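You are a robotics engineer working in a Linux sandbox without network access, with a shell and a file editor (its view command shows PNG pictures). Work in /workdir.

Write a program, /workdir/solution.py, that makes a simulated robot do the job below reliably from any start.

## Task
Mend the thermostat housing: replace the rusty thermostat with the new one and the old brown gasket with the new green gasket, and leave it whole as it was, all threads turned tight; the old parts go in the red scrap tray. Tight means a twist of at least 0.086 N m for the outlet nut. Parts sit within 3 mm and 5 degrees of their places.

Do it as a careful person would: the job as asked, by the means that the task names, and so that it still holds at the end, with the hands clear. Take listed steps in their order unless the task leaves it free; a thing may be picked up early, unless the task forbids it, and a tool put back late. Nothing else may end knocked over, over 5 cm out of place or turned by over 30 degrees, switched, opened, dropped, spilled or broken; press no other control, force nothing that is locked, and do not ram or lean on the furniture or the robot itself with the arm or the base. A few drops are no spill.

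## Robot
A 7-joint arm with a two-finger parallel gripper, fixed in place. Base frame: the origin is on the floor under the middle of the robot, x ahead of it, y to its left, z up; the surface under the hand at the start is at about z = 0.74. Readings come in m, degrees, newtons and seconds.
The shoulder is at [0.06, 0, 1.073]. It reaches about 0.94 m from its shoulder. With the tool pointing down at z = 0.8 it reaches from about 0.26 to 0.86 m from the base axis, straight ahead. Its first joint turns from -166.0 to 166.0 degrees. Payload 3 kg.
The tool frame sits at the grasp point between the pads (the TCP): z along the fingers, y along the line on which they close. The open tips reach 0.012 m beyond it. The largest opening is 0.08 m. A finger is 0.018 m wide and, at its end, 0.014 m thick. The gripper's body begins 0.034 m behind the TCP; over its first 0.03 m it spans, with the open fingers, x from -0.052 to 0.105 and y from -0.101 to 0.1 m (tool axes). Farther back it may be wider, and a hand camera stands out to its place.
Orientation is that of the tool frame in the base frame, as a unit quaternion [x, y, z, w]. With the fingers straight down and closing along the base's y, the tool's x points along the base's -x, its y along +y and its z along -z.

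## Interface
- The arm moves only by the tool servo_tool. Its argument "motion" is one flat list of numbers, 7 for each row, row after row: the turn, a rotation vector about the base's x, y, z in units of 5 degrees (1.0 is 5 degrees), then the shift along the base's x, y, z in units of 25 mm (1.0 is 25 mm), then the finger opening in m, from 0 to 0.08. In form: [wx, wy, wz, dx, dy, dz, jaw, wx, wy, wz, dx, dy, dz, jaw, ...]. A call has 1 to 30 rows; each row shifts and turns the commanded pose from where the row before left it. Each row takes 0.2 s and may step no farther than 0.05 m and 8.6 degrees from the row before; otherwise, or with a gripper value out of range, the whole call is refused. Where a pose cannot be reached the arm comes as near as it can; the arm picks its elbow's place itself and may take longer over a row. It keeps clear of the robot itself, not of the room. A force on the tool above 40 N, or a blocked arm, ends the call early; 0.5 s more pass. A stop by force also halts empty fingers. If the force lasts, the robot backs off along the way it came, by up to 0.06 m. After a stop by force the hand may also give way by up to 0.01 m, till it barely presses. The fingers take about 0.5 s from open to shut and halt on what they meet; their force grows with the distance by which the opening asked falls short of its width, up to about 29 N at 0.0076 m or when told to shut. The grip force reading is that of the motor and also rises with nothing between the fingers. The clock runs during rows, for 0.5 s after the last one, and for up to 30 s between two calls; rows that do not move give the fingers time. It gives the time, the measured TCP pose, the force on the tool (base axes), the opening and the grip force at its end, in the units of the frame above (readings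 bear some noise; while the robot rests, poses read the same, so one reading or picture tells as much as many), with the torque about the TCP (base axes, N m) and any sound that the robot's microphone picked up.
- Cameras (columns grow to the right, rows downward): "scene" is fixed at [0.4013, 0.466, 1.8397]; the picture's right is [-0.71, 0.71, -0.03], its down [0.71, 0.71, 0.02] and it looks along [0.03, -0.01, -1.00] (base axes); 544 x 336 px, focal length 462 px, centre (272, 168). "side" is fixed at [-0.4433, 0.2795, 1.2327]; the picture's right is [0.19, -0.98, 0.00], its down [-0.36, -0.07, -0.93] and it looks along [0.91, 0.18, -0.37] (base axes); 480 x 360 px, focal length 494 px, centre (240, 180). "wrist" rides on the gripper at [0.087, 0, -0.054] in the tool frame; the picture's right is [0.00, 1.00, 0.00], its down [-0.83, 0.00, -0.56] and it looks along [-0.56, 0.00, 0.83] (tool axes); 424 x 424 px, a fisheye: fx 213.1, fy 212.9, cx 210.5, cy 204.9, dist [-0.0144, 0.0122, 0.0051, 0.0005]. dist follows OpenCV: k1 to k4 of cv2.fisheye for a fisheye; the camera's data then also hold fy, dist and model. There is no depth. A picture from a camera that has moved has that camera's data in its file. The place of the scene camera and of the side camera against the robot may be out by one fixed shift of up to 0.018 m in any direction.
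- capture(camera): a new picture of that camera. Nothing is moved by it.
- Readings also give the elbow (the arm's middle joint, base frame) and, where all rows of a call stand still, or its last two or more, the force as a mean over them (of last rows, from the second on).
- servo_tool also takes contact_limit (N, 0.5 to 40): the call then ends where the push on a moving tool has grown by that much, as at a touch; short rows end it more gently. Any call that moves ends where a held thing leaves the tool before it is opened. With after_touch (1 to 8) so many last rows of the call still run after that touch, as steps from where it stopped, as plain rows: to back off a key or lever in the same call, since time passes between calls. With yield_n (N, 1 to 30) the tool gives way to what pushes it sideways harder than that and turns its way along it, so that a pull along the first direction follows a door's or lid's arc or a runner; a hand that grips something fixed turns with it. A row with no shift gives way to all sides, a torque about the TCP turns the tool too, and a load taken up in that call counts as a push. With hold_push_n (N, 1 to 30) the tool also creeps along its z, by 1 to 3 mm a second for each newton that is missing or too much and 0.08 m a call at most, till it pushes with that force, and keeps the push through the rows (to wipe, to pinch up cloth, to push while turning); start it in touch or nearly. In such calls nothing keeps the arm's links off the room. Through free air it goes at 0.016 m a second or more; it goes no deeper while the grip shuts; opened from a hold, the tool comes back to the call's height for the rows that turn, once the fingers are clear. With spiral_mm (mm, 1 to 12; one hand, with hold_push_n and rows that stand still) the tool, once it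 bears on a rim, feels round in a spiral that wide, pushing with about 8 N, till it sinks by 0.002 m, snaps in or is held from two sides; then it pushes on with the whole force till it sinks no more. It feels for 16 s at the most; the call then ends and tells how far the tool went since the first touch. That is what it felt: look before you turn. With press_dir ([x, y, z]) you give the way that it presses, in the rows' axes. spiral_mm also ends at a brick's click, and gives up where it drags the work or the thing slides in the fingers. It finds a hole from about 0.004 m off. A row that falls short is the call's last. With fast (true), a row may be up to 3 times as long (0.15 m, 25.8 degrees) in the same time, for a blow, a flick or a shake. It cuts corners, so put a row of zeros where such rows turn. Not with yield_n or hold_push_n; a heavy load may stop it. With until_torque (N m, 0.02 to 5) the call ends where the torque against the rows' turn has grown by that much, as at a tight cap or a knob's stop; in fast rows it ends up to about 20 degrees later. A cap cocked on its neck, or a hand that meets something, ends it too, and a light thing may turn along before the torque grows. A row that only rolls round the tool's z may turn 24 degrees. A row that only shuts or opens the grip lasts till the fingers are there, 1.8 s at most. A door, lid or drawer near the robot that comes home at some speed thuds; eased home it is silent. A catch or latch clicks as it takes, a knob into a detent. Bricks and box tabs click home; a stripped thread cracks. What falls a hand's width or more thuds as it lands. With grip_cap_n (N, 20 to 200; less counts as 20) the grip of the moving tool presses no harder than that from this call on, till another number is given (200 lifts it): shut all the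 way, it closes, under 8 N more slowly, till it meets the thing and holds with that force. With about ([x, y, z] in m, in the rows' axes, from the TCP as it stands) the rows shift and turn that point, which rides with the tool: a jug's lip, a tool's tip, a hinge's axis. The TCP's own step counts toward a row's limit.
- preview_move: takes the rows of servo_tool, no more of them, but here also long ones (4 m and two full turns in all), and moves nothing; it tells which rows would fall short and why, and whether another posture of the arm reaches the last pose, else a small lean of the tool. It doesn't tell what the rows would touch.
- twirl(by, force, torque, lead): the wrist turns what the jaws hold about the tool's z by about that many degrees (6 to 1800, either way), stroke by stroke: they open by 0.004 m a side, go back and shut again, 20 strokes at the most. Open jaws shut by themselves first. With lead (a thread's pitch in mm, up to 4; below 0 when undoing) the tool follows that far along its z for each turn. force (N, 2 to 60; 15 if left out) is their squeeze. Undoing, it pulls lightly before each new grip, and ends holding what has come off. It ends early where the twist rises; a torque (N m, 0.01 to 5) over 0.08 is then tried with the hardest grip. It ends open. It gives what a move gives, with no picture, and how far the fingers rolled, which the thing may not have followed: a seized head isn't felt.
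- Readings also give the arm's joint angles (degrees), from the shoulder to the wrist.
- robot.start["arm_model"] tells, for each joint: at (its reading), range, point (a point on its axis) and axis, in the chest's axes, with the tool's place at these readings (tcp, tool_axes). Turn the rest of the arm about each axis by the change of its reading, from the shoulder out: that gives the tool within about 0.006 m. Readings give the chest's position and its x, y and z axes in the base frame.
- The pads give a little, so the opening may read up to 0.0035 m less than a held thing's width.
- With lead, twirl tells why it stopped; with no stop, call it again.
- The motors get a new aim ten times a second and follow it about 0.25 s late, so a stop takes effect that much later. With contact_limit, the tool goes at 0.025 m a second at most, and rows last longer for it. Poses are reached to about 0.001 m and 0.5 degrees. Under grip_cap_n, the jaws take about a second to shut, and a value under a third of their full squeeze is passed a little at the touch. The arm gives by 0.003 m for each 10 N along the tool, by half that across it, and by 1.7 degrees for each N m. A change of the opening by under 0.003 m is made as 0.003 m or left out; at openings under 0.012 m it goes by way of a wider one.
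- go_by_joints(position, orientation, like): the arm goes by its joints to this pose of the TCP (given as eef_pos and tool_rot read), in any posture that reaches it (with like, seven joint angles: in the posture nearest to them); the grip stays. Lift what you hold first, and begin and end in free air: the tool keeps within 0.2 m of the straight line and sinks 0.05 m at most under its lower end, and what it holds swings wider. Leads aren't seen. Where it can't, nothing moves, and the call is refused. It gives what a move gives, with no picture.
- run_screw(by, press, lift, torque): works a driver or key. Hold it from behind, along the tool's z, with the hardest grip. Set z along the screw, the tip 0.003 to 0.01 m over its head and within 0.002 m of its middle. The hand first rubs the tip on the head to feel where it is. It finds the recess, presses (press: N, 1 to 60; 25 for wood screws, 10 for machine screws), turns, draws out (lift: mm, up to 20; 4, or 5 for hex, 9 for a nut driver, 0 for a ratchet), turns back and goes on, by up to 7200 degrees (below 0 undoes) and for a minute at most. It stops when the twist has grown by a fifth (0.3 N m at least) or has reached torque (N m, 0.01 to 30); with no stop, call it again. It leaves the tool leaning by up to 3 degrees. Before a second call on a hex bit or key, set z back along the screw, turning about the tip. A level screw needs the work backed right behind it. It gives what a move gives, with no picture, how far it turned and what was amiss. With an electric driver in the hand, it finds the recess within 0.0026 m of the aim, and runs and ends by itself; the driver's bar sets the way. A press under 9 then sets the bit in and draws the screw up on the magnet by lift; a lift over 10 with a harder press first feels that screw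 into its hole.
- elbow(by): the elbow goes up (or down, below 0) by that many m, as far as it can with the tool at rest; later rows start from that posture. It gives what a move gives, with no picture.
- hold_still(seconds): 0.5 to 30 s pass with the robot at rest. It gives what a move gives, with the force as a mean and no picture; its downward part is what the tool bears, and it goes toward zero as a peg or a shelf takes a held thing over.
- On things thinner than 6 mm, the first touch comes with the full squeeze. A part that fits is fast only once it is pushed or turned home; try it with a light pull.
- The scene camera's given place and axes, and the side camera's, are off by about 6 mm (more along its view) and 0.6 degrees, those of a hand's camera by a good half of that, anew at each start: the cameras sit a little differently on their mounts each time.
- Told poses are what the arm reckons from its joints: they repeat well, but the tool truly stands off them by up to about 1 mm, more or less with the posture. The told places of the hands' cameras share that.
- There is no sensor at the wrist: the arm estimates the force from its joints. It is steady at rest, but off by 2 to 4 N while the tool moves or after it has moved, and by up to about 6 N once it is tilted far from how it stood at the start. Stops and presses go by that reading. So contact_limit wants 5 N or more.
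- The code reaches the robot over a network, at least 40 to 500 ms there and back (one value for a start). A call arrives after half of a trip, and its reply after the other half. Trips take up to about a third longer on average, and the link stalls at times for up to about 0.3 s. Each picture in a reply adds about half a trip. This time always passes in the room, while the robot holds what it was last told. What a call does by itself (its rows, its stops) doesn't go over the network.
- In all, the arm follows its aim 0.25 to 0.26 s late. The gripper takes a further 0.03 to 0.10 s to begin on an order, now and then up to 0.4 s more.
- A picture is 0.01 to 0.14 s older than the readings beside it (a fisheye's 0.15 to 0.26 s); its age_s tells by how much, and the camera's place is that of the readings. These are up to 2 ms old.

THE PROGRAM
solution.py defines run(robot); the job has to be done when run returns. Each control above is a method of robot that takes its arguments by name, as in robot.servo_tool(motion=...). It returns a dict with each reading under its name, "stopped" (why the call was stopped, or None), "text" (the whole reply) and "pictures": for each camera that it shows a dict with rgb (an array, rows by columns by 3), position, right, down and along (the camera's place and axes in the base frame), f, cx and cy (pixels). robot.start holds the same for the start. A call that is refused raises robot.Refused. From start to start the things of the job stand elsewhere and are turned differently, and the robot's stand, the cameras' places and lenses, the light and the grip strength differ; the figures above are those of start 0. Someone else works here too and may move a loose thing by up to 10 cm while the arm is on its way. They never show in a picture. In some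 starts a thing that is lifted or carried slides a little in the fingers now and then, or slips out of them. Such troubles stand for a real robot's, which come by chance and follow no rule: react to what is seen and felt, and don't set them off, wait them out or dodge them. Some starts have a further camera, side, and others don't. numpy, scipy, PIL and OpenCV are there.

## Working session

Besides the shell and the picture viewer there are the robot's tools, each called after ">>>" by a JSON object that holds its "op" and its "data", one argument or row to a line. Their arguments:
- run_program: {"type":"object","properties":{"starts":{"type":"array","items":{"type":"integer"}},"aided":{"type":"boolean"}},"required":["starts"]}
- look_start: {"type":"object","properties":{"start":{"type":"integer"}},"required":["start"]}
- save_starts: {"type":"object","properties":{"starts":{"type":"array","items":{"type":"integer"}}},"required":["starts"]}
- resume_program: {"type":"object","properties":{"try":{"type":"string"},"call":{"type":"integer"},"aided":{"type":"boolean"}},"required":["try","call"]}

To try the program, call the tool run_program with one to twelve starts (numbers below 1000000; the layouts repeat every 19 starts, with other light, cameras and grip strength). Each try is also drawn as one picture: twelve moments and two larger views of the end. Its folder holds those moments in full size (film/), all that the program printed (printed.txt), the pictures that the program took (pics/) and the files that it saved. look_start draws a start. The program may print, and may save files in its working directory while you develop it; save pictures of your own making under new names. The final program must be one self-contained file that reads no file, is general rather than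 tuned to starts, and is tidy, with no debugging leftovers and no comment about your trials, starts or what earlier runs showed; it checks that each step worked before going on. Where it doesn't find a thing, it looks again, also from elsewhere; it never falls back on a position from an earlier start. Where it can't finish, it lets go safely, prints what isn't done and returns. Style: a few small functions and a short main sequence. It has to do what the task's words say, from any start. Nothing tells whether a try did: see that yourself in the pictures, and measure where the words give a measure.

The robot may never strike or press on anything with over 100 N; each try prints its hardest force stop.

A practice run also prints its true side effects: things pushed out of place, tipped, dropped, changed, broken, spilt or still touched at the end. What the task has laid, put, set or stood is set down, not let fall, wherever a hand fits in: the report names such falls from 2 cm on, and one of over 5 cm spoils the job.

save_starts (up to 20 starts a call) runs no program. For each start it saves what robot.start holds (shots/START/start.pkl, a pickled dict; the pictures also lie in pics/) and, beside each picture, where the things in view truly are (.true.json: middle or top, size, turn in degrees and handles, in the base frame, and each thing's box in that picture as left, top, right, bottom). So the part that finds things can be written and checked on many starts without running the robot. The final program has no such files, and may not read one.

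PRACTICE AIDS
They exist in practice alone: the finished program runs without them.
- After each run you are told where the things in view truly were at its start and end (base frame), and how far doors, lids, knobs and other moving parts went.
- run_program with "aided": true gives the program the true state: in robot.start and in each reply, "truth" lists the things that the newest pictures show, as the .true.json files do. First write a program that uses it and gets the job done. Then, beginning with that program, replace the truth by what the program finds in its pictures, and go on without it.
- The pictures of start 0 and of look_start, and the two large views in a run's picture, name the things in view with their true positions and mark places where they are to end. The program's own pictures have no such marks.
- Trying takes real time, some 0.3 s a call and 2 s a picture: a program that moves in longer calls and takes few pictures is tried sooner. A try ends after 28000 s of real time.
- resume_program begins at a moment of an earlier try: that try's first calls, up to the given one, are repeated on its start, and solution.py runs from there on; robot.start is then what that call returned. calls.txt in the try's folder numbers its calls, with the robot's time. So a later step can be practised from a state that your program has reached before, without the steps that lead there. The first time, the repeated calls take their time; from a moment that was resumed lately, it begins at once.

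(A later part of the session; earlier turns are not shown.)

View /workdir/tmp/m.png

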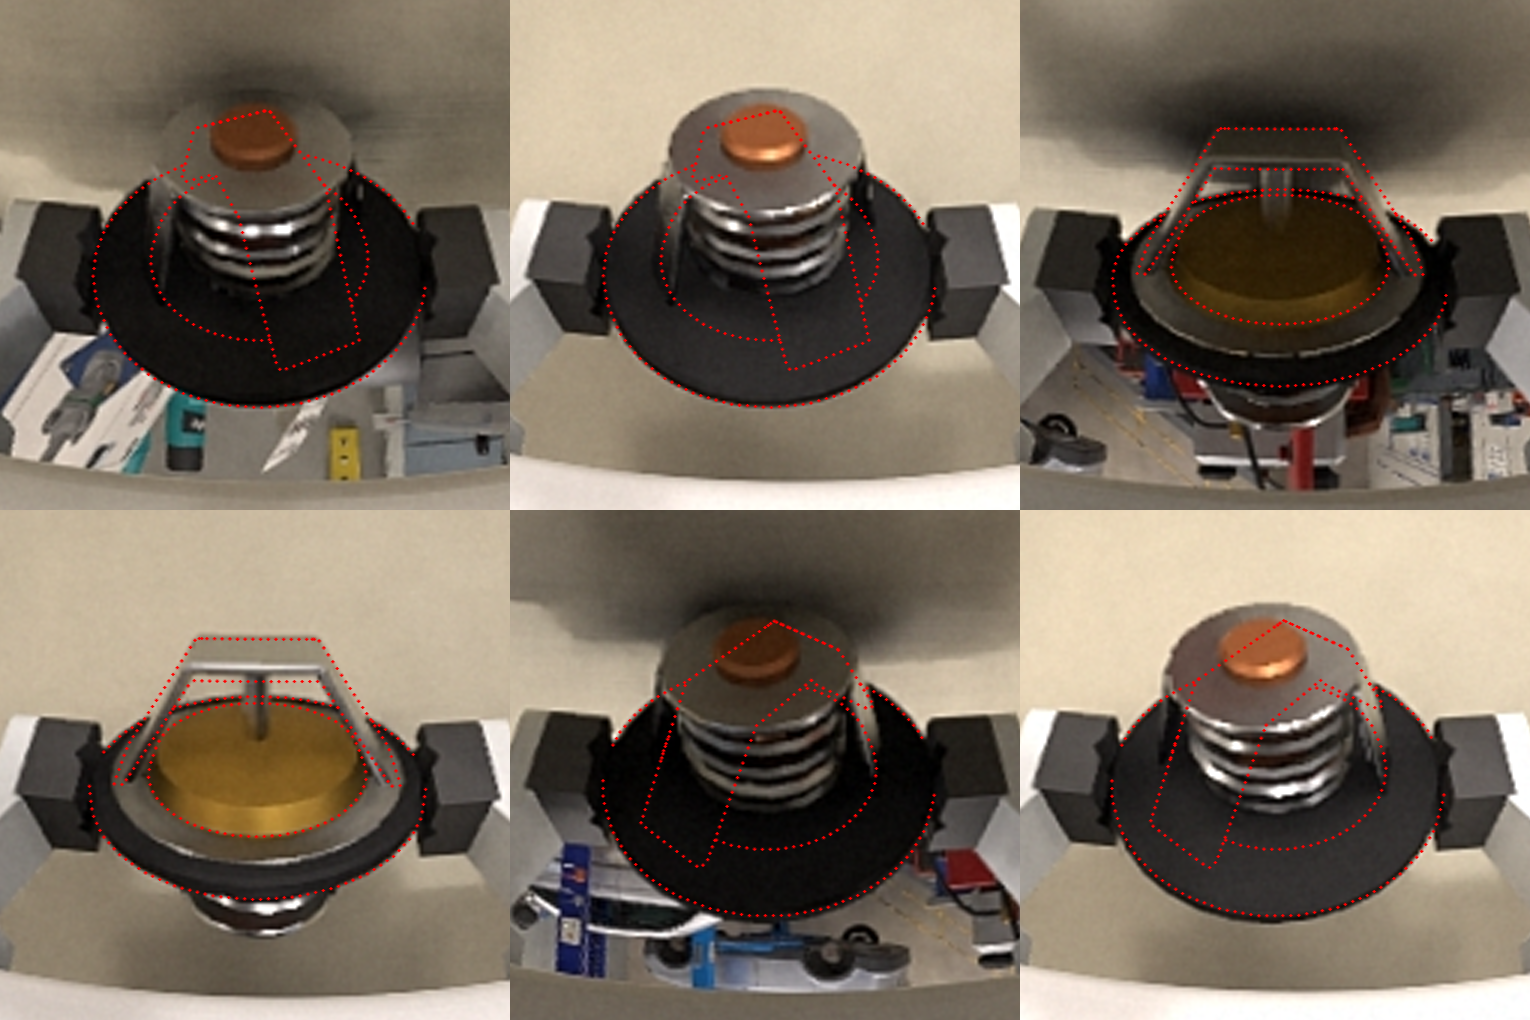

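```bash
cd /workdir && wc -l src/*.py && cat src/a_geom.py src/b_vision.py
```

```text
  126 src/a_geom.py
  264 src/b_vision.py
  150 src/c_shapes.py
  166 src/d_arm.py
  377 src/e_bench.py
  597 src/f_job.py
 1680 total
import contextlib
import itertools

import cv2
import numpy as np
from scipy import ndimage
from scipy.spatial import ConvexHull, cKDTree
from scipy.spatial.transform import Rotation as Rot

MM = 0.001
UP = np.array([0.0, 0.0, 1.0])


# ---------------------------------------------------------------- geometry

def frame(xyz=(0, 0, 0), yaw=0.0, pitch=0.0, spin=0.0):
    """A pose (4 x 4): turned by yaw about z, by pitch about the new y and by spin about the new z."""
    pose = np.eye(4)
    pose[:3, :3] = Rot.from_euler('ZYZ', [yaw, pitch, spin], degrees=True).as_matrix()
    pose[:3, 3] = xyz
    return pose


def nudged(pose, by):
    """The pose shifted by by[:3] and turned about its own origin by by[3:] (degrees), in outer axes."""
    out = pose.copy()
    out[:3, :3] = cv2.Rodrigues(np.radians(by[3:6]))[0] @ pose[:3, :3]
    out[:3, 3] += by[:3]
    return out


def moved(pose, shift):
    out = pose.copy()
    out[:3, 3] += shift
    return out


def raised(pose, height):
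    return moved(pose, height * UP)


def inverse(pose):
    out = np.eye(4)
    out[:3, :3], out[:3, 3] = pose[:3, :3].T, -pose[:3, 3] @ pose[:3, :3]
    return out


def apply(pose, points):
    return np.asarray(points) @ pose[:3, :3].T + pose[:3, 3]


def unit(vectors):
    return vectors / np.maximum(np.linalg.norm(vectors, axis=-1, keepdims=True), 1e-12)


def bearing(vector):
    return np.degrees(np.arctan2(vector[1], vector[0]))


def heading(degrees):
    return np.array([np.cos(np.radians(degrees)), np.sin(np.radians(degrees)), 0.0])


def wrap(angle, period=360.0):
    return (angle + period / 2) % period - period / 2


def tilt(pose):
    return np.degrees(np.arccos(np.clip(pose[2, 2], -1, 1)))


def apart(one, other):
    """The distance between the origins of two poses."""
    return np.linalg.norm(one[:3, 3] - other[:3, 3])


def lathe(*profile, at=(0, 0), sides=32):
    """Points on circles, each given as (radius, height) in mm."""
    turn = np.arange(sides) * 2 * np.pi / sides
    return MM * np.vstack([np.c_[at[0] + r * np.cos(turn), at[1] + r * np.sin(turn), np.full(sides, z)]
                           for r, z in profile])


def box(xs, ys, zs):
    return MM * np.array([(x, y, z) for x in xs for y in ys for z in zs], float)


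class Solid:
    """A convex body, given by points that span it."""

    def __init__(self, *points):
        self.points = np.vstack(points)
        flat = np.linalg.matrix_rank(self.points - self.points[0], tol=1e-7) < 3
        self.planes = None if flat else np.unique(ConvexHull(self.points).equations.round(6), axis=0)
        self.middle = (self.points.min(axis=0) + self.points.max(axis=0)) / 2
        self.radius = np.linalg.norm(self.points - self.middle, axis=1).max()

    def distance(self, points):
        """How far outside the body each point lies (a lower bound near its corners)."""
        return (points @ self.planes[:, :3].T + self.planes[:, 3]).max(axis=1)

    def entry(self, eye, points):
        """Where the ray from the eye through each point enters the body, as a share of the way to that point."""
        if self.planes is None:
            return np.full(len(points), np.inf)
        start = self.planes[:, :3] @ eye + self.planes[:, 3] + 0.05 * MM
        slope = (points - eye) @ self.planes[:, :3].T
        where = -start / np.where(np.abs(slope) < 1e-12, 1e-12, slope)
        enter = np.where(slope < 0, where, 0).max(axis=1)
        return np.where(enter < np.where(slope >= 0, where, np.inf).min(axis=1), enter, np.inf)

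    def rim(self, eye, spacing):
        """Points round the body's outline as seen from the eye, and the way it runs at each."""
        look = unit(self.middle - eye)
        across = unit(np.cross(look, np.eye(3)[np.abs(look).argmin()]))
        rays = self.points - eye
        flat = np.c_[rays @ across, rays @ np.cross(look, across)] / np.maximum(rays @ look, 1e-4)[:, None]
        corners = self.points[cv2.convexHull(flat.astype(np.float32), returnPoints=False)[:, 0]]
        sides = np.roll(corners, -1, axis=0) - corners
        sights = unit(corners - eye)
        ends = np.r_[0, np.cumsum(np.linalg.norm(np.roll(sights, -1, axis=0) - sights, axis=1))]
        count = max(int(ends[-1] / spacing), 8)
        marks = (np.arange(count) + 0.5) * ends[-1] / count
        side = np.searchsorted(ends, marks) - 1
        points = corners[side] + sides[side] * ((marks - ends[side]) / np.diff(ends)[side])[:, None]
        return points, unit(sides[side])


# ---------------------------------------------------------------- pictures

class View:
    """A picture with its camera. Colours are held as shares of the table's colour."""

    def __init__(self, picture, mount=np.zeros(6), hand=None, gap=0.0):
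        rgb = picture['rgb'].astype(np.float32)
        self.colour = rgb / table_colour(rgb)
        self.told = np.eye(4)
        self.told[:3, :3] = Rot.from_matrix(np.c_[picture['right'], picture['down'], picture['along']]).as_matrix()
        self.told[:3, 3] = picture['position']
        self.focal = np.array([picture['f'], picture.get('fy', picture['f'])])
        self.centre = np.array([picture['cx'], picture['cy']])
        self.dist = np.array(picture['dist'], float) if picture.get('model') == 'fisheye' else None
        self.pose = self.mounted(mount)
        self.hand, self.gap = hand, gap
        self.fingers = [] if hand is None else fingers(hand, gap, FINGER_SHADOW)
        red, green, blue = np.moveaxis(cv2.GaussianBlur(self.colour, (0, 0), 1.0), 2, 0)
        light = (red + green + blue) / 3 + 0.01
        self.tones = light, (blue - red) / light, (green - red) / light
        grid = np.dstack(np.meshgrid(np.arange(light.shape[1]), np.arange(light.shape[0])))
        self.open = self.shows(grid) & ~self.covered(self.fingers)

    def mounted(self, mount):
        return self.told @ nudged(np.eye(4), mount)

    def pixels(self, points):
        """Where points given in the camera's frame show in the picture."""
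        if self.dist is None:
            return self.centre + self.focal * points[:, :2] / np.maximum(points[:, 2:], 1e-6)
        radius = np.maximum(np.hypot(points[:, 0], points[:, 1]), 1e-12)
        angle = np.minimum(np.arctan2(radius, points[:, 2]), 1.6)
        bent = angle * np.polyval([*self.dist[::-1], 1.0], angle ** 2)
        return self.centre + self.focal * points[:, :2] * (bent / radius)[:, None]

    def project(self, points):
        return self.pixels(apply(inverse(self.pose), points))

    def on_level(self, pixel, height):
        """The point at that height which shows at this pixel."""
        flat = (np.asarray(pixel, float) - self.centre) / self.focal
        if self.dist is not None:
            flat = cv2.fisheye.undistortPoints(flat[None, None], np.eye(3), self.dist)[0, 0]
        ray = self.pose[:3, :3] @ [*flat, 1.0]
        return self.pose[:3, 3] + ray * (height - self.pose[2, 3]) / min(ray[2], -1e-3)

    def shows(self, pixels):
        """Whether pixels lie in the picture, inside the lens's circle and clear of the hand's body."""
        inside = ((pixels > 3) & (pixels < np.array(self.colour.shape[1::-1]) - 4)).all(axis=-1)
        if self.dist is None:
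            return inside
        across, down = np.moveaxis(pixels - self.centre, -1, 0)
        return inside & (np.hypot(across, down) < 218) & (down < 146 - across ** 2 / 900)

    def blocked(self, points, screens):
        """For each point, the share of the way from the camera at which one of the placed solids is first met."""
        first = np.full(len(points), np.inf)
        for body, pose in screens:
            local = inverse(pose)
            first = np.minimum(first, body.entry(apply(local, self.pose[:3, 3]), apply(local, points)))
        return first

    def covered(self, screens):
        """The pixels that show these placed solids, and a narrow border round them."""
        mask = np.zeros(self.colour.shape[:2], np.uint8)
        for body, pose in screens:
            rim, _ = body.rim(apply(inverse(pose), self.pose[:3, 3]), 0.02)
            cv2.fillPoly(mask, [np.rint(self.project(apply(pose, rim))).astype(np.int32)], 1)
        return cv2.dilate(mask, np.ones((5, 5))) > 0

    def sample(self, pixels):
        spots = pixels.reshape(-1, 2).T[::-1]
        layers = [ndimage.map_coordinates(self.colour[..., i], spots, order=1, mode='nearest') for i in range(3)]
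        return np.stack(layers, axis=-1).reshape(*pixels.shape[:-1], 3)

    def mask(self, test):
        """The pixels whose brightness, blueness and greenness (both against red) pass the test."""
        return test(*self.tones) & self.open


def table_colour(rgb):
    """The colour of the lit table, whose tint is the commonest among the bright and faintly warm ones."""
    pixels = cv2.blur(rgb, (5, 5))[::3, ::3].reshape(-1, 3) + 1
    tint = np.log(pixels[:, [0, 2]] / pixels[:, 1:2])
    near = (pixels.sum(axis=1) > 180) & (np.abs(tint[:, 0]) < 0.2) & (np.abs(tint[:, 1] + 0.22) < 0.25)
    if near.sum() < 100:
        return np.percentile(pixels, 75, axis=0)
    for _ in range(3):
        off = np.linalg.norm(tint - np.median(tint[near], axis=0), axis=1)
        near &= off <= np.percentile(off[near], 70)
    return np.percentile(pixels[near], 70, axis=0)


class Outline:
    """Solids whose common outline shows as a step in `shade`, a mix of red, green and blue that is higher inside.

    Solids without a shade show no useful edge; they only hide others.
    """

    def __init__(self, shade, *solids):
        self.shade, self.solids = shade, solids


def edge_points(view, shape, to_camera, screens):
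    """Points on a shape's outlines: in its frame, in the picture, their outward normals and shades.

    Only those that show are given; the last value counts the hidden ones too.
    """
    eye = inverse(to_camera)[:3, 3]
    found = []
    for outline in shape:
        if outline.shade is None:
            continue
        for solid in outline.solids:
            rim, way = solid.rim(eye, 2.5 / view.focal[0])
            keep = np.ones(len(rim), bool)
            for other in shape:
                for body in other.solids:
                    if body is not solid:
                        keep &= body.entry(eye, rim) > (9 if other is outline else 0.99)
            found.append(np.c_[rim, way, np.tile(outline.shade, (len(rim), 1))][keep])
    points, ways, shades = np.hsplit(np.vstack(found), 3)
    seen = apply(to_camera, points)
    pixels = view.pixels(seen)
    way = unit(view.pixels(apply(to_camera, points + 1e-5 * ways)) - pixels)
    shown = view.shows(pixels) & (view.blocked(apply(view.pose, seen), screens) > 0.97)
    return points[shown], pixels[shown], np.c_[way[:, 1], -way[:, 0]][shown], shades[shown], len(shown)


def find_edges(view, pixels, normals, shades, reach):
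    """How far outward of each pixel the step in shade lies, and how far that finding can be trusted (0 to 1)."""
    offsets = np.arange(-reach - 3, reach + 3.1, 0.5)
    line = (view.sample(pixels[:, None] + offsets[:, None] * normals[:, None]) * shades[:, None]).sum(axis=2)
    slope = -7 * ndimage.gaussian_filter1d(line, 1.6, axis=1, order=1)[:, 5:-5]
    offsets = offsets[5:-5]
    peak = np.zeros(slope.shape, bool)
    peak[:, 1:-1] = (slope[:, 1:-1] >= slope[:, :-2]) & (slope[:, 1:-1] > slope[:, 2:])
    most = np.where(peak, slope * np.exp(-0.5 * (offsets / reach) ** 2), -9).argmax(axis=1).clip(1, len(offsets) - 2)
    rows = np.arange(len(most))
    left, top, right = slope[rows, most - 1], slope[rows, most], slope[rows, most + 1]
    fine = (0.25 * (left - right) / np.minimum(left - 2 * top + right, -1e-9)).clip(-0.25, 0.25)
    return offsets[most] + fine, np.where(peak[rows, most], (top - 0.08) / 0.2, 0).clip(0, 1)


def fit_edges(sights, spread, reaches=(8, 5, 3, 2, 2)):
    """Find the numbers that lay shapes on their edges in pictures.

    A sight is (view, shape, function from the numbers to the shape's pose in the camera, screens).
    `spread` tells how far from zero each number is likely to be. Returns the numbers and the match:
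    the share of the visible outline that lies on an edge.
    """
    spread = np.asarray(spread, float)
    free = np.flatnonzero(spread)
    numbers = np.zeros(len(spread))
    for reach in reaches:
        marks, trust, whole = [], [], 0
        for view, shape, place, screens in sights:
            points, pixels, normals, shades, count = edge_points(view, shape, place(numbers), screens)
            offset, sure = find_edges(view, pixels, normals, shades, reach)
            marks.append((view, place, points, pixels + offset[:, None] * normals, normals))
            trust.extend(sure)
            whole += count

        def misses(trial):
            return np.concatenate([((view.pixels(apply(place(trial), points)) - edges) * normals).sum(axis=1)
                                   for view, place, points, edges, normals in marks])

        miss = misses(numbers)
        slopes = 1e3 * np.stack([misses(numbers + 1e-3 * np.diag(spread)[i]) - miss for i in free], axis=1)
        step = np.zeros(len(free))
        for width in np.geomspace(reach, max(reach / 4, 0.8), 5):
            weight = trust / (1 + ((miss + slopes @ step) / width) ** 2) ** 2 / max(reach / 2, 1) ** 2
            step = -np.linalg.solve(slopes.T @ (slopes * weight[:, None]) + np.eye(len(free)),
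                                    slopes.T @ (weight * miss) + numbers[free] / spread[free])
        numbers[free] += step * spread[free]
    return numbers, (trust * np.exp(-0.5 * (miss + slopes @ step) ** 2)).sum() / max(len(miss) + 3, 0.6 * whole)


def track(shape, pose, views, spread, screens=(), reaches=(8, 5, 3, 2, 2), axes=None):
    """Move a pose onto the shape's edges in the views, by about `spread` (mm along and degrees about the axes).

    Returns the match and the new pose.
    """
    axes = frame(pose[:3, 3]) if axes is None else axes
    local = inverse(axes) @ pose
    sights = [(view, shape, lambda by, seen=inverse(view.pose) @ axes: seen @ nudged(np.eye(4), by) @ local,
               [*view.fingers, *screens]) for view in views]
    by, match = fit_edges(sights, np.multiply(spread, [MM, MM, MM, 1, 1, 1]), reaches)
    return match, axes @ nudged(np.eye(4), by) @ local


def best(matches):
    return max(matches, key=lambda entry: entry[0])


def coloured(thing, pose, views):
    """From 0 to 1: whether the thing's colour shows in some view where the thing would be in that pose."""
    shares = []
    for view in views:
        whole, holes = [view.covered([(solid, pose) for solid in solids]) for solids in (thing.bulk, thing.holes)]
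        area = whole & ~holes & view.open
        shares.append((view.mask(thing.colour) & area).sum() / (area.sum() + 20))
    return min(max(shares) / 0.3, 1)


def blobs(thing, view, level, screens):
    """The middles of patches that could be the thing by colour and size: clear of known things, whole, or dark only."""
    mask = cv2.morphologyEx(view.mask(thing.colour).astype(np.uint8), cv2.MORPH_CLOSE, np.ones((3, 3)))
    found = []
    for pixels in (mask * ~view.covered(screens), mask, mask * (view.tones[0] < 0.25)):
        _, _, stats, middles = cv2.connectedComponentsWithStats(pixels)
        for (_, _, width, height, area), middle in zip(stats[1:], middles[1:]):
            size = thing.radius * view.focal[0] / np.linalg.norm(view.on_level(middle, level) - view.pose[:3, 3])
            fits = area > max(0.12 * size ** 2, 5) and 0.5 * size < max(width, height) < 5 * size
            if fits and all(np.linalg.norm(middle - other) > 0.3 * size for other in found):
                found.append(middle)
    return found


def guesses(thing, view, pixel, level, yaw=0.0):
    """For each way in which the thing can lie on that level, the pose near the pixel that suits the picture best."""
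    centre = view.on_level(pixel, level + thing.middle[2])
    size = thing.radius * view.focal[0] / np.linalg.norm(centre - view.pose[:3, 3])
    blur = max(0.05 * size, 1.0)
    smooth = cv2.GaussianBlur(view.colour, (0, 0), blur)
    slopes = -3 * blur * np.stack([np.gradient(smooth, axis=1), np.gradient(smooth, axis=0)], axis=-1)
    steps = np.arange(-0.6 * size, 0.6 * size, 1.3 * blur)
    shifts = np.dstack(np.meshgrid(steps, steps)).reshape(-1, 2)
    for poses in thing.lies:
        top = (0.0, None)
        for turned in poses:
            pose = frame(yaw=yaw) @ turned
            height = level + apply(pose, thing.middle)[2]
            pose[:3, 3] += view.on_level(pixel, height) - apply(pose, thing.middle)
            _, pixels, normals, shades, _ = edge_points(view, thing.marks, inverse(view.pose) @ pose, view.fingers)
            some = slice(None, None, len(pixels) // 60 + 1)
            spots = np.rint(pixels[some, None] + shifts).astype(int).clip(0, np.array(smooth.shape[1::-1]) - 1)
            steps_up = np.einsum('psca,pc,pa->ps', slopes[spots[..., 1], spots[..., 0]], shades[some], normals[some])
            score = steps_up.clip(0, 0.5).sum(axis=0) / (len(spots) + 5)
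            if score.max() > top[0]:
                pose[:3, 3] += view.on_level(pixel + shifts[score.argmax()], height) - apply(pose, thing.middle)
                top = (score.max(), pose)
        if top[0] > 0.1:
            yield top[1]


def askew(points, signs, views, masks, centre, reach):
    """Poses within reach of the centre, turned any way, that lay points on the views' masks (sign 1) or beside them."""
    random = np.random.default_rng(0)
    depths = [ndimage.distance_transform_edt(~mask) - ndimage.distance_transform_edt(mask) for mask in masks]
    turns, spots = Rot.random(8000, random), centre + random.uniform(-1, 1, (8000, 3)) * reach
    for scale in np.geomspace(1, 0.04, 40):
        turns = Rot.concatenate([turns, Rot.from_rotvec(random.normal(0, 0.4 * scale, spots.shape)) * turns])
        spots = np.vstack([spots, spots + random.normal(0, 0.02 * scale, spots.shape)])
        laid = (points @ turns.inv().as_matrix() + spots[:, None]).reshape(-1, 3)
        misses = [ndimage.map_coordinates(depth, view.project(laid).T[::-1], order=0, cval=99)
                  for view, depth in zip(views, depths)]
        costs = (np.reshape(misses, (len(views), 2, -1, len(points))) * signs).clip(0, 3 + 20 * scale).sum(axis=(0, 3))
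        keep = costs.argmin(axis=0) * costs.shape[1] + np.arange(costs.shape[1])
        keep = keep[costs.min(axis=0).argsort()[:int(0.87 * len(keep))]]
        turns, spots = turns[keep], spots[keep]
    return [nudged(np.eye(4), np.r_[spot, turn]) for spot, turn in zip(spots, turns.as_rotvec(degrees=True))]
```

```bash
cd /workdir && cat src/c_shapes.py src/d_arm.py
```

```text
# ---------------------------------------------------------------- the things
# Sizes are in mm. A thing's frame has its origin in the middle of its underside and z up when it stands as it
# should. On the housing x points away from the gasket's tab and y along the line through the studs.

DARK, BROWN, GREY = np.array([-0.7, -0.7, -0.7]), np.array([-2.6, 1.2, -0.6]), np.array([-4.5, -0.3, 3.7])
GREEN, BLUE, RED = np.array([-2.5, 2.5, 0.0]), np.array([-2.0, 0.0, 2.0]), np.array([2.0, -2.0, 0.0])
STUD_Y, STUD_TOP, FLANGE_TOP = 52, 94, 70
LEANS = 20  # degrees of tilt up to which a thing counts as standing


class Thing:
    """What a thing looks like, the room it takes, and the ways it can lie, each as (pitch, spins, yaws).

    It looks the same when turned by `period`. It counts as found where its `marks`, the clearest of its outlines,
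    match better than `sure`. Its colour does not show in its `holes`.
    """

    def __init__(self, name, shape, colour, ways, bulk=None, period=180, sure=0.55, marks=None, holes=()):
        self.name, self.shape, self.colour, self.period, self.sure = name, shape, colour, period, sure
        self.marks, self.holes = marks or shape, holes
        self.bulk = bulk or [solid for outline in shape for solid in outline.solids if solid.planes is not None]
        self.points = np.vstack([solid.points for solid in self.bulk])
        self.middle = (self.points.min(axis=0) + self.points.max(axis=0)) / 2
        self.radius = np.abs(self.points - self.middle).max()
        self.lies = [[self.resting(frame(yaw=yaw, pitch=pitch, spin=spin), 0.0) for yaw in yaws for spin in spins]
                     for pitch, spins, yaws in ways]

    def foot(self, pose):
        """The height of the thing's lowest point."""
        return apply(pose, self.points)[:, 2].min()

    def resting(self, pose, level):
        return raised(pose, level - self.foot(pose))


def flange(low, high):
    return Solid(lathe((36, low), (36, high)), *[lathe((12, low), (12, high), at=(0, y)) for y in (STUD_Y, -STUD_Y)])


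def pipe(radius, length, height, yaw):
    return Solid(apply(frame((0, 0, height * MM), yaw, 90), lathe((radius, 0), (radius, length), sides=12)))


def gasket(name, shade, colour):
    holes = [Solid(lathe((24.6, 2)))] + [Solid(lathe((4.6, 2), at=(0, y))) for y in (STUD_Y, -STUD_Y)]
    sheet = Outline(shade, flange(1, 2.6), Solid(box((-57, -30), (-8.7, 8.7), (1, 2.6))),
                    Solid(box((-57, -54.3), (-8.7, 8.7), (0, 17.5))))
    return Thing(name, [sheet, *[Outline(-shade, hole) for hole in holes]], colour,
                 [(0, [0], range(0, 360, 8)), (-170.5, [0], range(0, 360, 8))], period=360, sure=0.45, holes=holes)


def stencil(thing):
    """Points in the plane of a gasket's sheet, with signs: 1 for those on it and -1 for those just beside it."""
    grid = box(range(-52, 46, 7), range(-70, 71, 7), [1.8])
    out = np.maximum(np.min([solid.distance(grid) for solid in thing.bulk], axis=0), 0.0246 - np.hypot(*grid[:, :2].T))
    keep = (out < 0) | (out > 0.003) & (out < 0.012)
    return grid[keep], -np.sign(out[keep])


def thermostat(name, new):
    ring = Solid(lathe((25.8, 26.8), (26.8, 27.8), (26.8, 29.7), (25.8, 30.7)))
    cage = Solid(lathe((6, 0), (13, 4), (17, 26), sides=12))
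    valve = Solid(lathe((17.3, 30.8), (16, 34.4)))
    bridge = [Solid(box((s * 22, s * 20.5), (-6, 6), [31]), box((s * 9.5, s * 8), (-6, 6), [51])) for s in (1, -1)]
    bridge.append(Solid(box((-9.5, 9.5), (-6, 6), (49.5, 51))))
    ways = [(0, [0], [0]), (61, [0], range(0, 360, 15)), (122, [90], range(0, 360, 15))]
    if new:
        marks = [Outline(DARK, ring), Outline(-BLUE, valve), Outline(None, cage)]
        return Thing(name, [*marks, Outline(0.8 * BLUE, *bridge)], is_brass_or_steel, ways, sure=0.6, marks=marks)
    shape = [Outline(BROWN, ring), Outline(None, cage, Solid(lathe((14, 31), (6, 50), sides=12)))]
    return Thing(name, shape, is_brown, ways, [ring, cage, *bridge])


def nut(name):
    body = Outline(DARK, Solid(lathe((8.3, 0), (8.3, 1.6), sides=24)), Solid(lathe((7.4, 0), (7.4, 11.8), sides=6)))
    return Thing(name, [body], lambda light, blue, green: (light < 0.24) & (np.abs(blue) < 0.6),
                 [(0, [0], range(0, 60, 12)), (100, [30], range(0, 360, 15)), (180, [0], range(0, 60, 12))], period=60)


def is_brown(light, blue, green):
    return (light < 0.48) & (green > -0.7) & (blue + green < -0.2)


def is_green(light, blue, green):
    return (green > 0.4) & (green > blue)


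def is_grey(light, blue, green):
    return (light < 0.85) & (light > 0.25) & (blue > 0.05) & (blue < 0.4) & (np.abs(green) < 0.15)


def is_brass_or_steel(light, blue, green):
    return ((light < 0.45) | (blue < -0.3) | (blue > 0.05)) & (blue < 0.4) & (np.abs(green) < 0.45)


def is_table(light, blue, green):
    return (light > 0.4) & (blue < 0.04) & (blue > -0.17) & (np.abs(green + 0.04) < 0.09)


PLATE = Solid(box((-59.2, 59.2), (-84, 84), (0, 6.9)))
BOLTS = [Solid(lathe((8, 6.9), (8, 7.7), (6, 12.5), at=(x, y), sides=20)) for x in (46.9, -46.9) for y in (71.8, -71.8)]
CASTING = [flange(7, 14), Solid(lathe((31, 14), (31, 60), sides=16)), flange(60, FLANGE_TOP), pipe(16, 80, 38, 0),
           pipe(7, 58, 36, -135), pipe(8, 62, 36, 135),
           *[Solid(lathe((4, FLANGE_TOP), (4, STUD_TOP), at=(0, y), sides=12)) for y in (STUD_Y, -STUD_Y)]]
HOUSING = Thing('housing', [Outline(BLUE, PLATE), *[Outline(-BLUE, bolt) for bolt in BOLTS], Outline(None, *CASTING)],
                lambda light, blue, green: (blue > 0.55) & (blue > green + 0.3), [(0, [0], range(0, 180, 8))])
OUTLET = Thing('water outlet',
               [Outline(GREY, flange(0, 10.2), Solid(lathe((26.3, 10), (26.3, 24), (17, 34.4))),
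                        Solid(lathe((17, 34), (17, 70))), Solid(lathe((17, 64.3), (18.5, 70), (17, 74)))),
                Outline(DARK, Solid(lathe((13.2, 74.1))))],
               is_grey, [(0, [0], range(0, 180, 8)), (106, [-25, 0, 25], range(0, 360, 10))], sure=0.45)
GASKETS = OLD_GASKET, NEW_GASKET = gasket('old gasket', BROWN, is_brown), gasket('new gasket', GREEN, is_green)
OLD_THERMOSTAT, NEW_THERMOSTAT = thermostat('rusty thermostat', False), thermostat('new thermostat', True)
NUTS = {1: nut('left nut'), -1: nut('right nut')}
TRAY_CORNERS = [lathe((9.5, 0), (11.7, 28.3), at=(x, y), sides=16) for x in (68, -68) for y in (98, -98)]
TRAY = Thing('scrap tray', [Outline(RED, Solid(*TRAY_CORNERS))],
             lambda light, blue, green: (green < -0.9) & (blue < -0.9), [(0, [0], range(0, 180, 8))],
             [Solid(box((-80, 80), (-110, 110), (0, 4)))]
             + [Solid(box((s * 74, s * 80), (-110, 110), (0, 30))) for s in (1, -1)]
             + [Solid(box((-80, 80), (s * 104, s * 110), (0, 30))) for s in (1, -1)])
REST = Thing('thermostat rest',
             [Outline(-BLUE, Solid(box((-35, 35), (-35, 35), (0, 32)))), Outline(DARK, Solid(lathe((20, 32.1))))],
             lambda light, blue, green: (blue < -0.3) & (green > -0.45), [(0, [0], range(0, 90, 8))])
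LEAFLET_STAND = Solid(box((0, 193), (-210, 210), [0]), box([135], (-210, 210), [265]))
LEAFLET = Thing('leaflet', [Outline(None, LEAFLET_STAND)], None, [])

SEATS = {OLD_THERMOSTAT: frame((0, 0, 0.040), 90), NEW_THERMOSTAT: frame((0, 0, 0.040), 90),
         OLD_GASKET: frame((0, 0, 0.070)), NEW_GASKET: frame((0, 0, 0.070)), OUTLET: frame((0, 0, 0.073)),
         **{part: frame((0, side * STUD_Y * MM, 0.083)) for side, part in NUTS.items()}}
TWINS = {one: other for pair in (GASKETS, (OLD_THERMOSTAT, NEW_THERMOSTAT), NUTS.values())
         for one, other in itertools.permutations(pair)}
LOOK_ALIKES = {NEW_THERMOSTAT: [frame(yaw=spin) for spin in range(0, 180, 20)],
               **dict.fromkeys(GASKETS, [frame((0, 0, flip * 3.6 * MM), yaw, flip * 180)
                                         for flip in (0, 1) for yaw in (0, 180)])}
SEATED_OUTLET = Outline(None, *[Solid(apply(SEATS[OUTLET], body.points)) for body in OUTLET.bulk])
ASSEMBLY = Thing('housing', [*HOUSING.shape, SEATED_OUTLET], HOUSING.colour, [(0, [0], range(0, 360, 8))], [PLATE])

# The hand in the tool's frame; a finger's y counts from the face of its pad.
PAD = [Outline(DARK, Solid(box((-10, 10), (0.1, 8.7), (-4.5, 8.3))))]
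FINGER = [Solid(box((-9, 9), (0, 14), (-7, 12))),
          Solid(box((-10, 10), (7, 15), [-5]), box((-10, 10), (17, 28), (-24, -35)))]
FINGER_SHADOW = [Solid(box((-11, 11), (-1, 15), (-6, 10))), FINGER[1]]
HAND = [Solid(box((-18, 18), (-101, 101), [-34]), box((-32, 32), (-104, 104), (-50, -110))),
        Solid(box((-53, -20), (-35, 35), (-44, -100))),
        Solid(box([105], (-23, 23), [-41]), box([69], (-23, 23), [-65]),
              box((83, 120), (-23, 23), [-85]), box([119], (-23, 23), [-61])),
        Solid(box((20, 90), (-20, 20), (-72, -110))),
        Solid(lathe((55, -110), (65, -280), sides=12))]


# ---------------------------------------------------------------- the arm

BEND, BEND_BACK = 9, -28  # the wrist's least bend in degrees: as a rule, and where nothing else will do


class Mishap(Exception):
    """A step went wrong in a way that another try may mend."""


class FellShort(Mishap):
    def __init__(self):
        super().__init__('the arm fell short of its goal')


class Stuck(Exception):
    """The job cannot be finished."""


def hand_at(xyz, yaw, pitch=0.0):
    """The tool's pose with the fingers down. At yaw 0 they close along y; pitch lifts the camera's side."""
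    return frame(xyz, yaw, 180 + pitch)


def fingers(hand, gap, solids):
    return [(solid, hand @ frame(yaw=yaw) @ frame((0, gap / 2, 0))) for yaw in (0, 180) for solid in solids]


class Arm:
    """Moves the tool to poses, and keeps track of the commanded pose and of the grip."""

    def __init__(self, robot):
        self.robot, self.read = robot, robot.start
        self.shoulder = np.add(robot.start['chest position'], robot.start['arm_model']['point'][1])
        self.aim, self.jaw, self.held_width = self.pose, 0.08, 0.0

    @property
    def pose(self):
        pose = frame(self.read['eef_pos'])
        pose[:3, :3] = Rot.from_quat(self.read['tool_rot']).as_matrix()
        return pose

    @property
    def gap(self):
        return self.read['finger_gap']

    def twist(self, hand):
        """The hand's yaw against the line from the shoulder, counted the way the last joint turns."""
        return wrap(bearing(hand[:3, 1]) - 90 - bearing(hand[:3, 3] - self.shoulder) - 30) + 30

    def posture(self, hand):
        """For a pose of the hand: the distance from shoulder to wrist, and the wrist's bend in degrees."""
        flange = hand[:3, 3] - 0.207 * hand[:3, 2] - self.shoulder
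        along = flange @ hand[:3, 2]
        across = np.sqrt(flange @ flange - along ** 2) - 0.088
        stretch = np.hypot(across, along)
        forearm = np.arccos(min((0.0476 + stretch ** 2) / (0.7856 * stretch), 1))
        return stretch, np.degrees(np.arctan2(across, along) - forearm) - 12.1

    def strain(self, hand, least_bend=BEND):
        """The cost of a pose: small unless the arm nears its full stretch, a straight wrist or the end of its twist."""
        (stretch, bend), twist = self.posture(hand), self.twist(hand)
        if not (0.22 < stretch < 0.707 and bend > least_bend and -112 < twist < 192 and np.hypot(*hand[:2, 3]) > 0.3):
            return np.inf
        return 0.008 * max(22 - bend, 0) + 5 * max(stretch - 0.69, 0) + 2e-4 * abs(twist - 30)

    def between(self, start, goal, step, turn):
        """Poses from start to goal, about a step and a turn apart and kept off the robot's body."""
        yaws = [self.twist(hand) + bearing(hand[:3, 3] - self.shoulder) for hand in (start, goal)]
        first, last = [Rot.from_matrix((frame(yaw=-yaw) @ hand)[:3, :3]) for yaw, hand in zip(yaws, (start, goal))]
        lean = (last * first.inv()).as_rotvec(degrees=True)
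        count = max(apart(start, goal) / step, np.linalg.norm(lean + (yaws[1] - yaws[0]) * UP) / turn, 0.5)
        nearest = min(0.42, np.hypot(*start[:2, 3]), np.hypot(*goal[:2, 3]))
        poses = [start]
        for share in np.linspace(0, 1, int(np.ceil(count)) + 1)[1:]:
            pose = frame(start[:3, 3] + share * (goal - start)[:3, 3], yaws[0] + share * (yaws[1] - yaws[0]))
            pose[:3, :3] = pose[:3, :3] @ (Rot.from_rotvec(share * lean, degrees=True) * first).as_matrix()
            poses.append(moved(pose, max(nearest - np.hypot(*pose[:2, 3]), 0) * heading(bearing(pose[:3, 3]))))
        return poses

    def within_reach(self, hand):
        """The pose, drawn toward the robot as far as the arm's length asks."""
        return moved(hand, -1.2 * max(self.posture(hand)[0] - 0.709, 0) * heading(bearing(hand[:3, 3])))

    def row(self, start, goal, share=1.0):
        turn = Rot.from_matrix(goal[:3, :3] @ start[:3, :3].T).as_rotvec(degrees=True)
        return [*(share * turn / 5), *(share * (goal - start)[:3, 3] / 0.025), self.jaw]

    def rows(self, goal=None, jaw=None, step=0.03, turn=7.5):
        """The rows that lead on from the commanded pose to the goal."""
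        self.jaw = self.jaw if jaw is None else jaw
        poses = self.between(self.aim, self.aim if goal is None else goal, step, turn)
        self.aim = poses[-1]
        return [self.row(start, end) for start, end in zip(poses, poses[1:])]

    def run(self, rows, **options):
        """Run rows. Returns whether they ended at a touch; any other stop, or a lost part, is a mishap."""
        for first in range(0, len(rows), 30):
            motion = [float(number) for row in rows[first:first + 30] for number in row]
            self.read = self.robot.servo_tool(motion=motion, **options)
            short = 'out of reach' in self.read['text']
            if short or self.read['stopped']:
                self.aim = self.pose
                break
        self.check_grip()
        if self.read['stopped'] and 'contact_limit' not in options:
            raise Mishap(self.read['stopped'])
        if short:
            raise FellShort
        return bool(self.read['stopped'])

    def check_grip(self):
        if self.gap < self.held_width / 2:
            self.held_width = 0.0
            raise Mishap('the part slipped out of the fingers')

    def move(self, goal=None, jaw=None, **pace):
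        self.run(self.rows(goal, jaw, **pace))

    def touch(self, goal, step=0.0015):
        """Go slowly toward the goal. Returns whether something was met on the way."""
        return self.run(self.rows(goal, step=step), contact_limit=6)

    def correction(self):
        """A row that takes up most of the gap between the measured and the wanted pose."""
        if apart(self.pose, self.aim) > 0.015:
            self.aim = self.pose
            raise FellShort
        return [self.row(self.pose, self.aim, 0.8)]

    def settle(self):
        """Bring the free hand exactly to the wanted pose."""
        for _ in range(4):
            error = np.array(self.row(self.pose, self.aim))
            if np.abs(error[:3]).max() * 5 < 0.25 and np.abs(error[3:6]).max() * 0.025 < 0.3 * MM:
                break
            self.run(self.correction())

    def unwind(self, height):
        """If the elbow or the wrist has turned over, rise to that height and take up the usual posture."""
        joints, out = self.read['joint angles'], bearing(self.pose[:3, 3] - self.shoulder)
        if abs(joints[2]) < 85 and abs(joints[4]) < 110 and joints[5] > 0:
            return
        for _ in range(20):
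            with contextlib.suppress(FellShort):
                self.move(raised(self.aim, height - self.aim[2, 3]), step=0.02)
            if self.pose[2, 3] > height - 0.03:
                hand = hand_at(0.5 * heading(out) + height * UP, out)
                self.read = self.robot.go_by_joints(position=hand[:3, 3].tolist(), like=[out, -15, 0, 135, 0, 55, 0],
                                                    orientation=Rot.from_matrix(hand[:3, :3]).as_quat().tolist())
                self.aim = self.pose
                return self.check_grip()

    def release(self, opening):
        self.held_width = 0.0
        self.move(jaw=opening)

    def wait(self, seconds):
        self.read = self.robot.hold_still(seconds=seconds)
        self.check_grip()

    def picture(self):
        """A picture from the hand, taken once the arm has come to rest."""
        self.wait(0.5)
        return self.robot.capture(camera='wrist')['pictures']['wrist']
```

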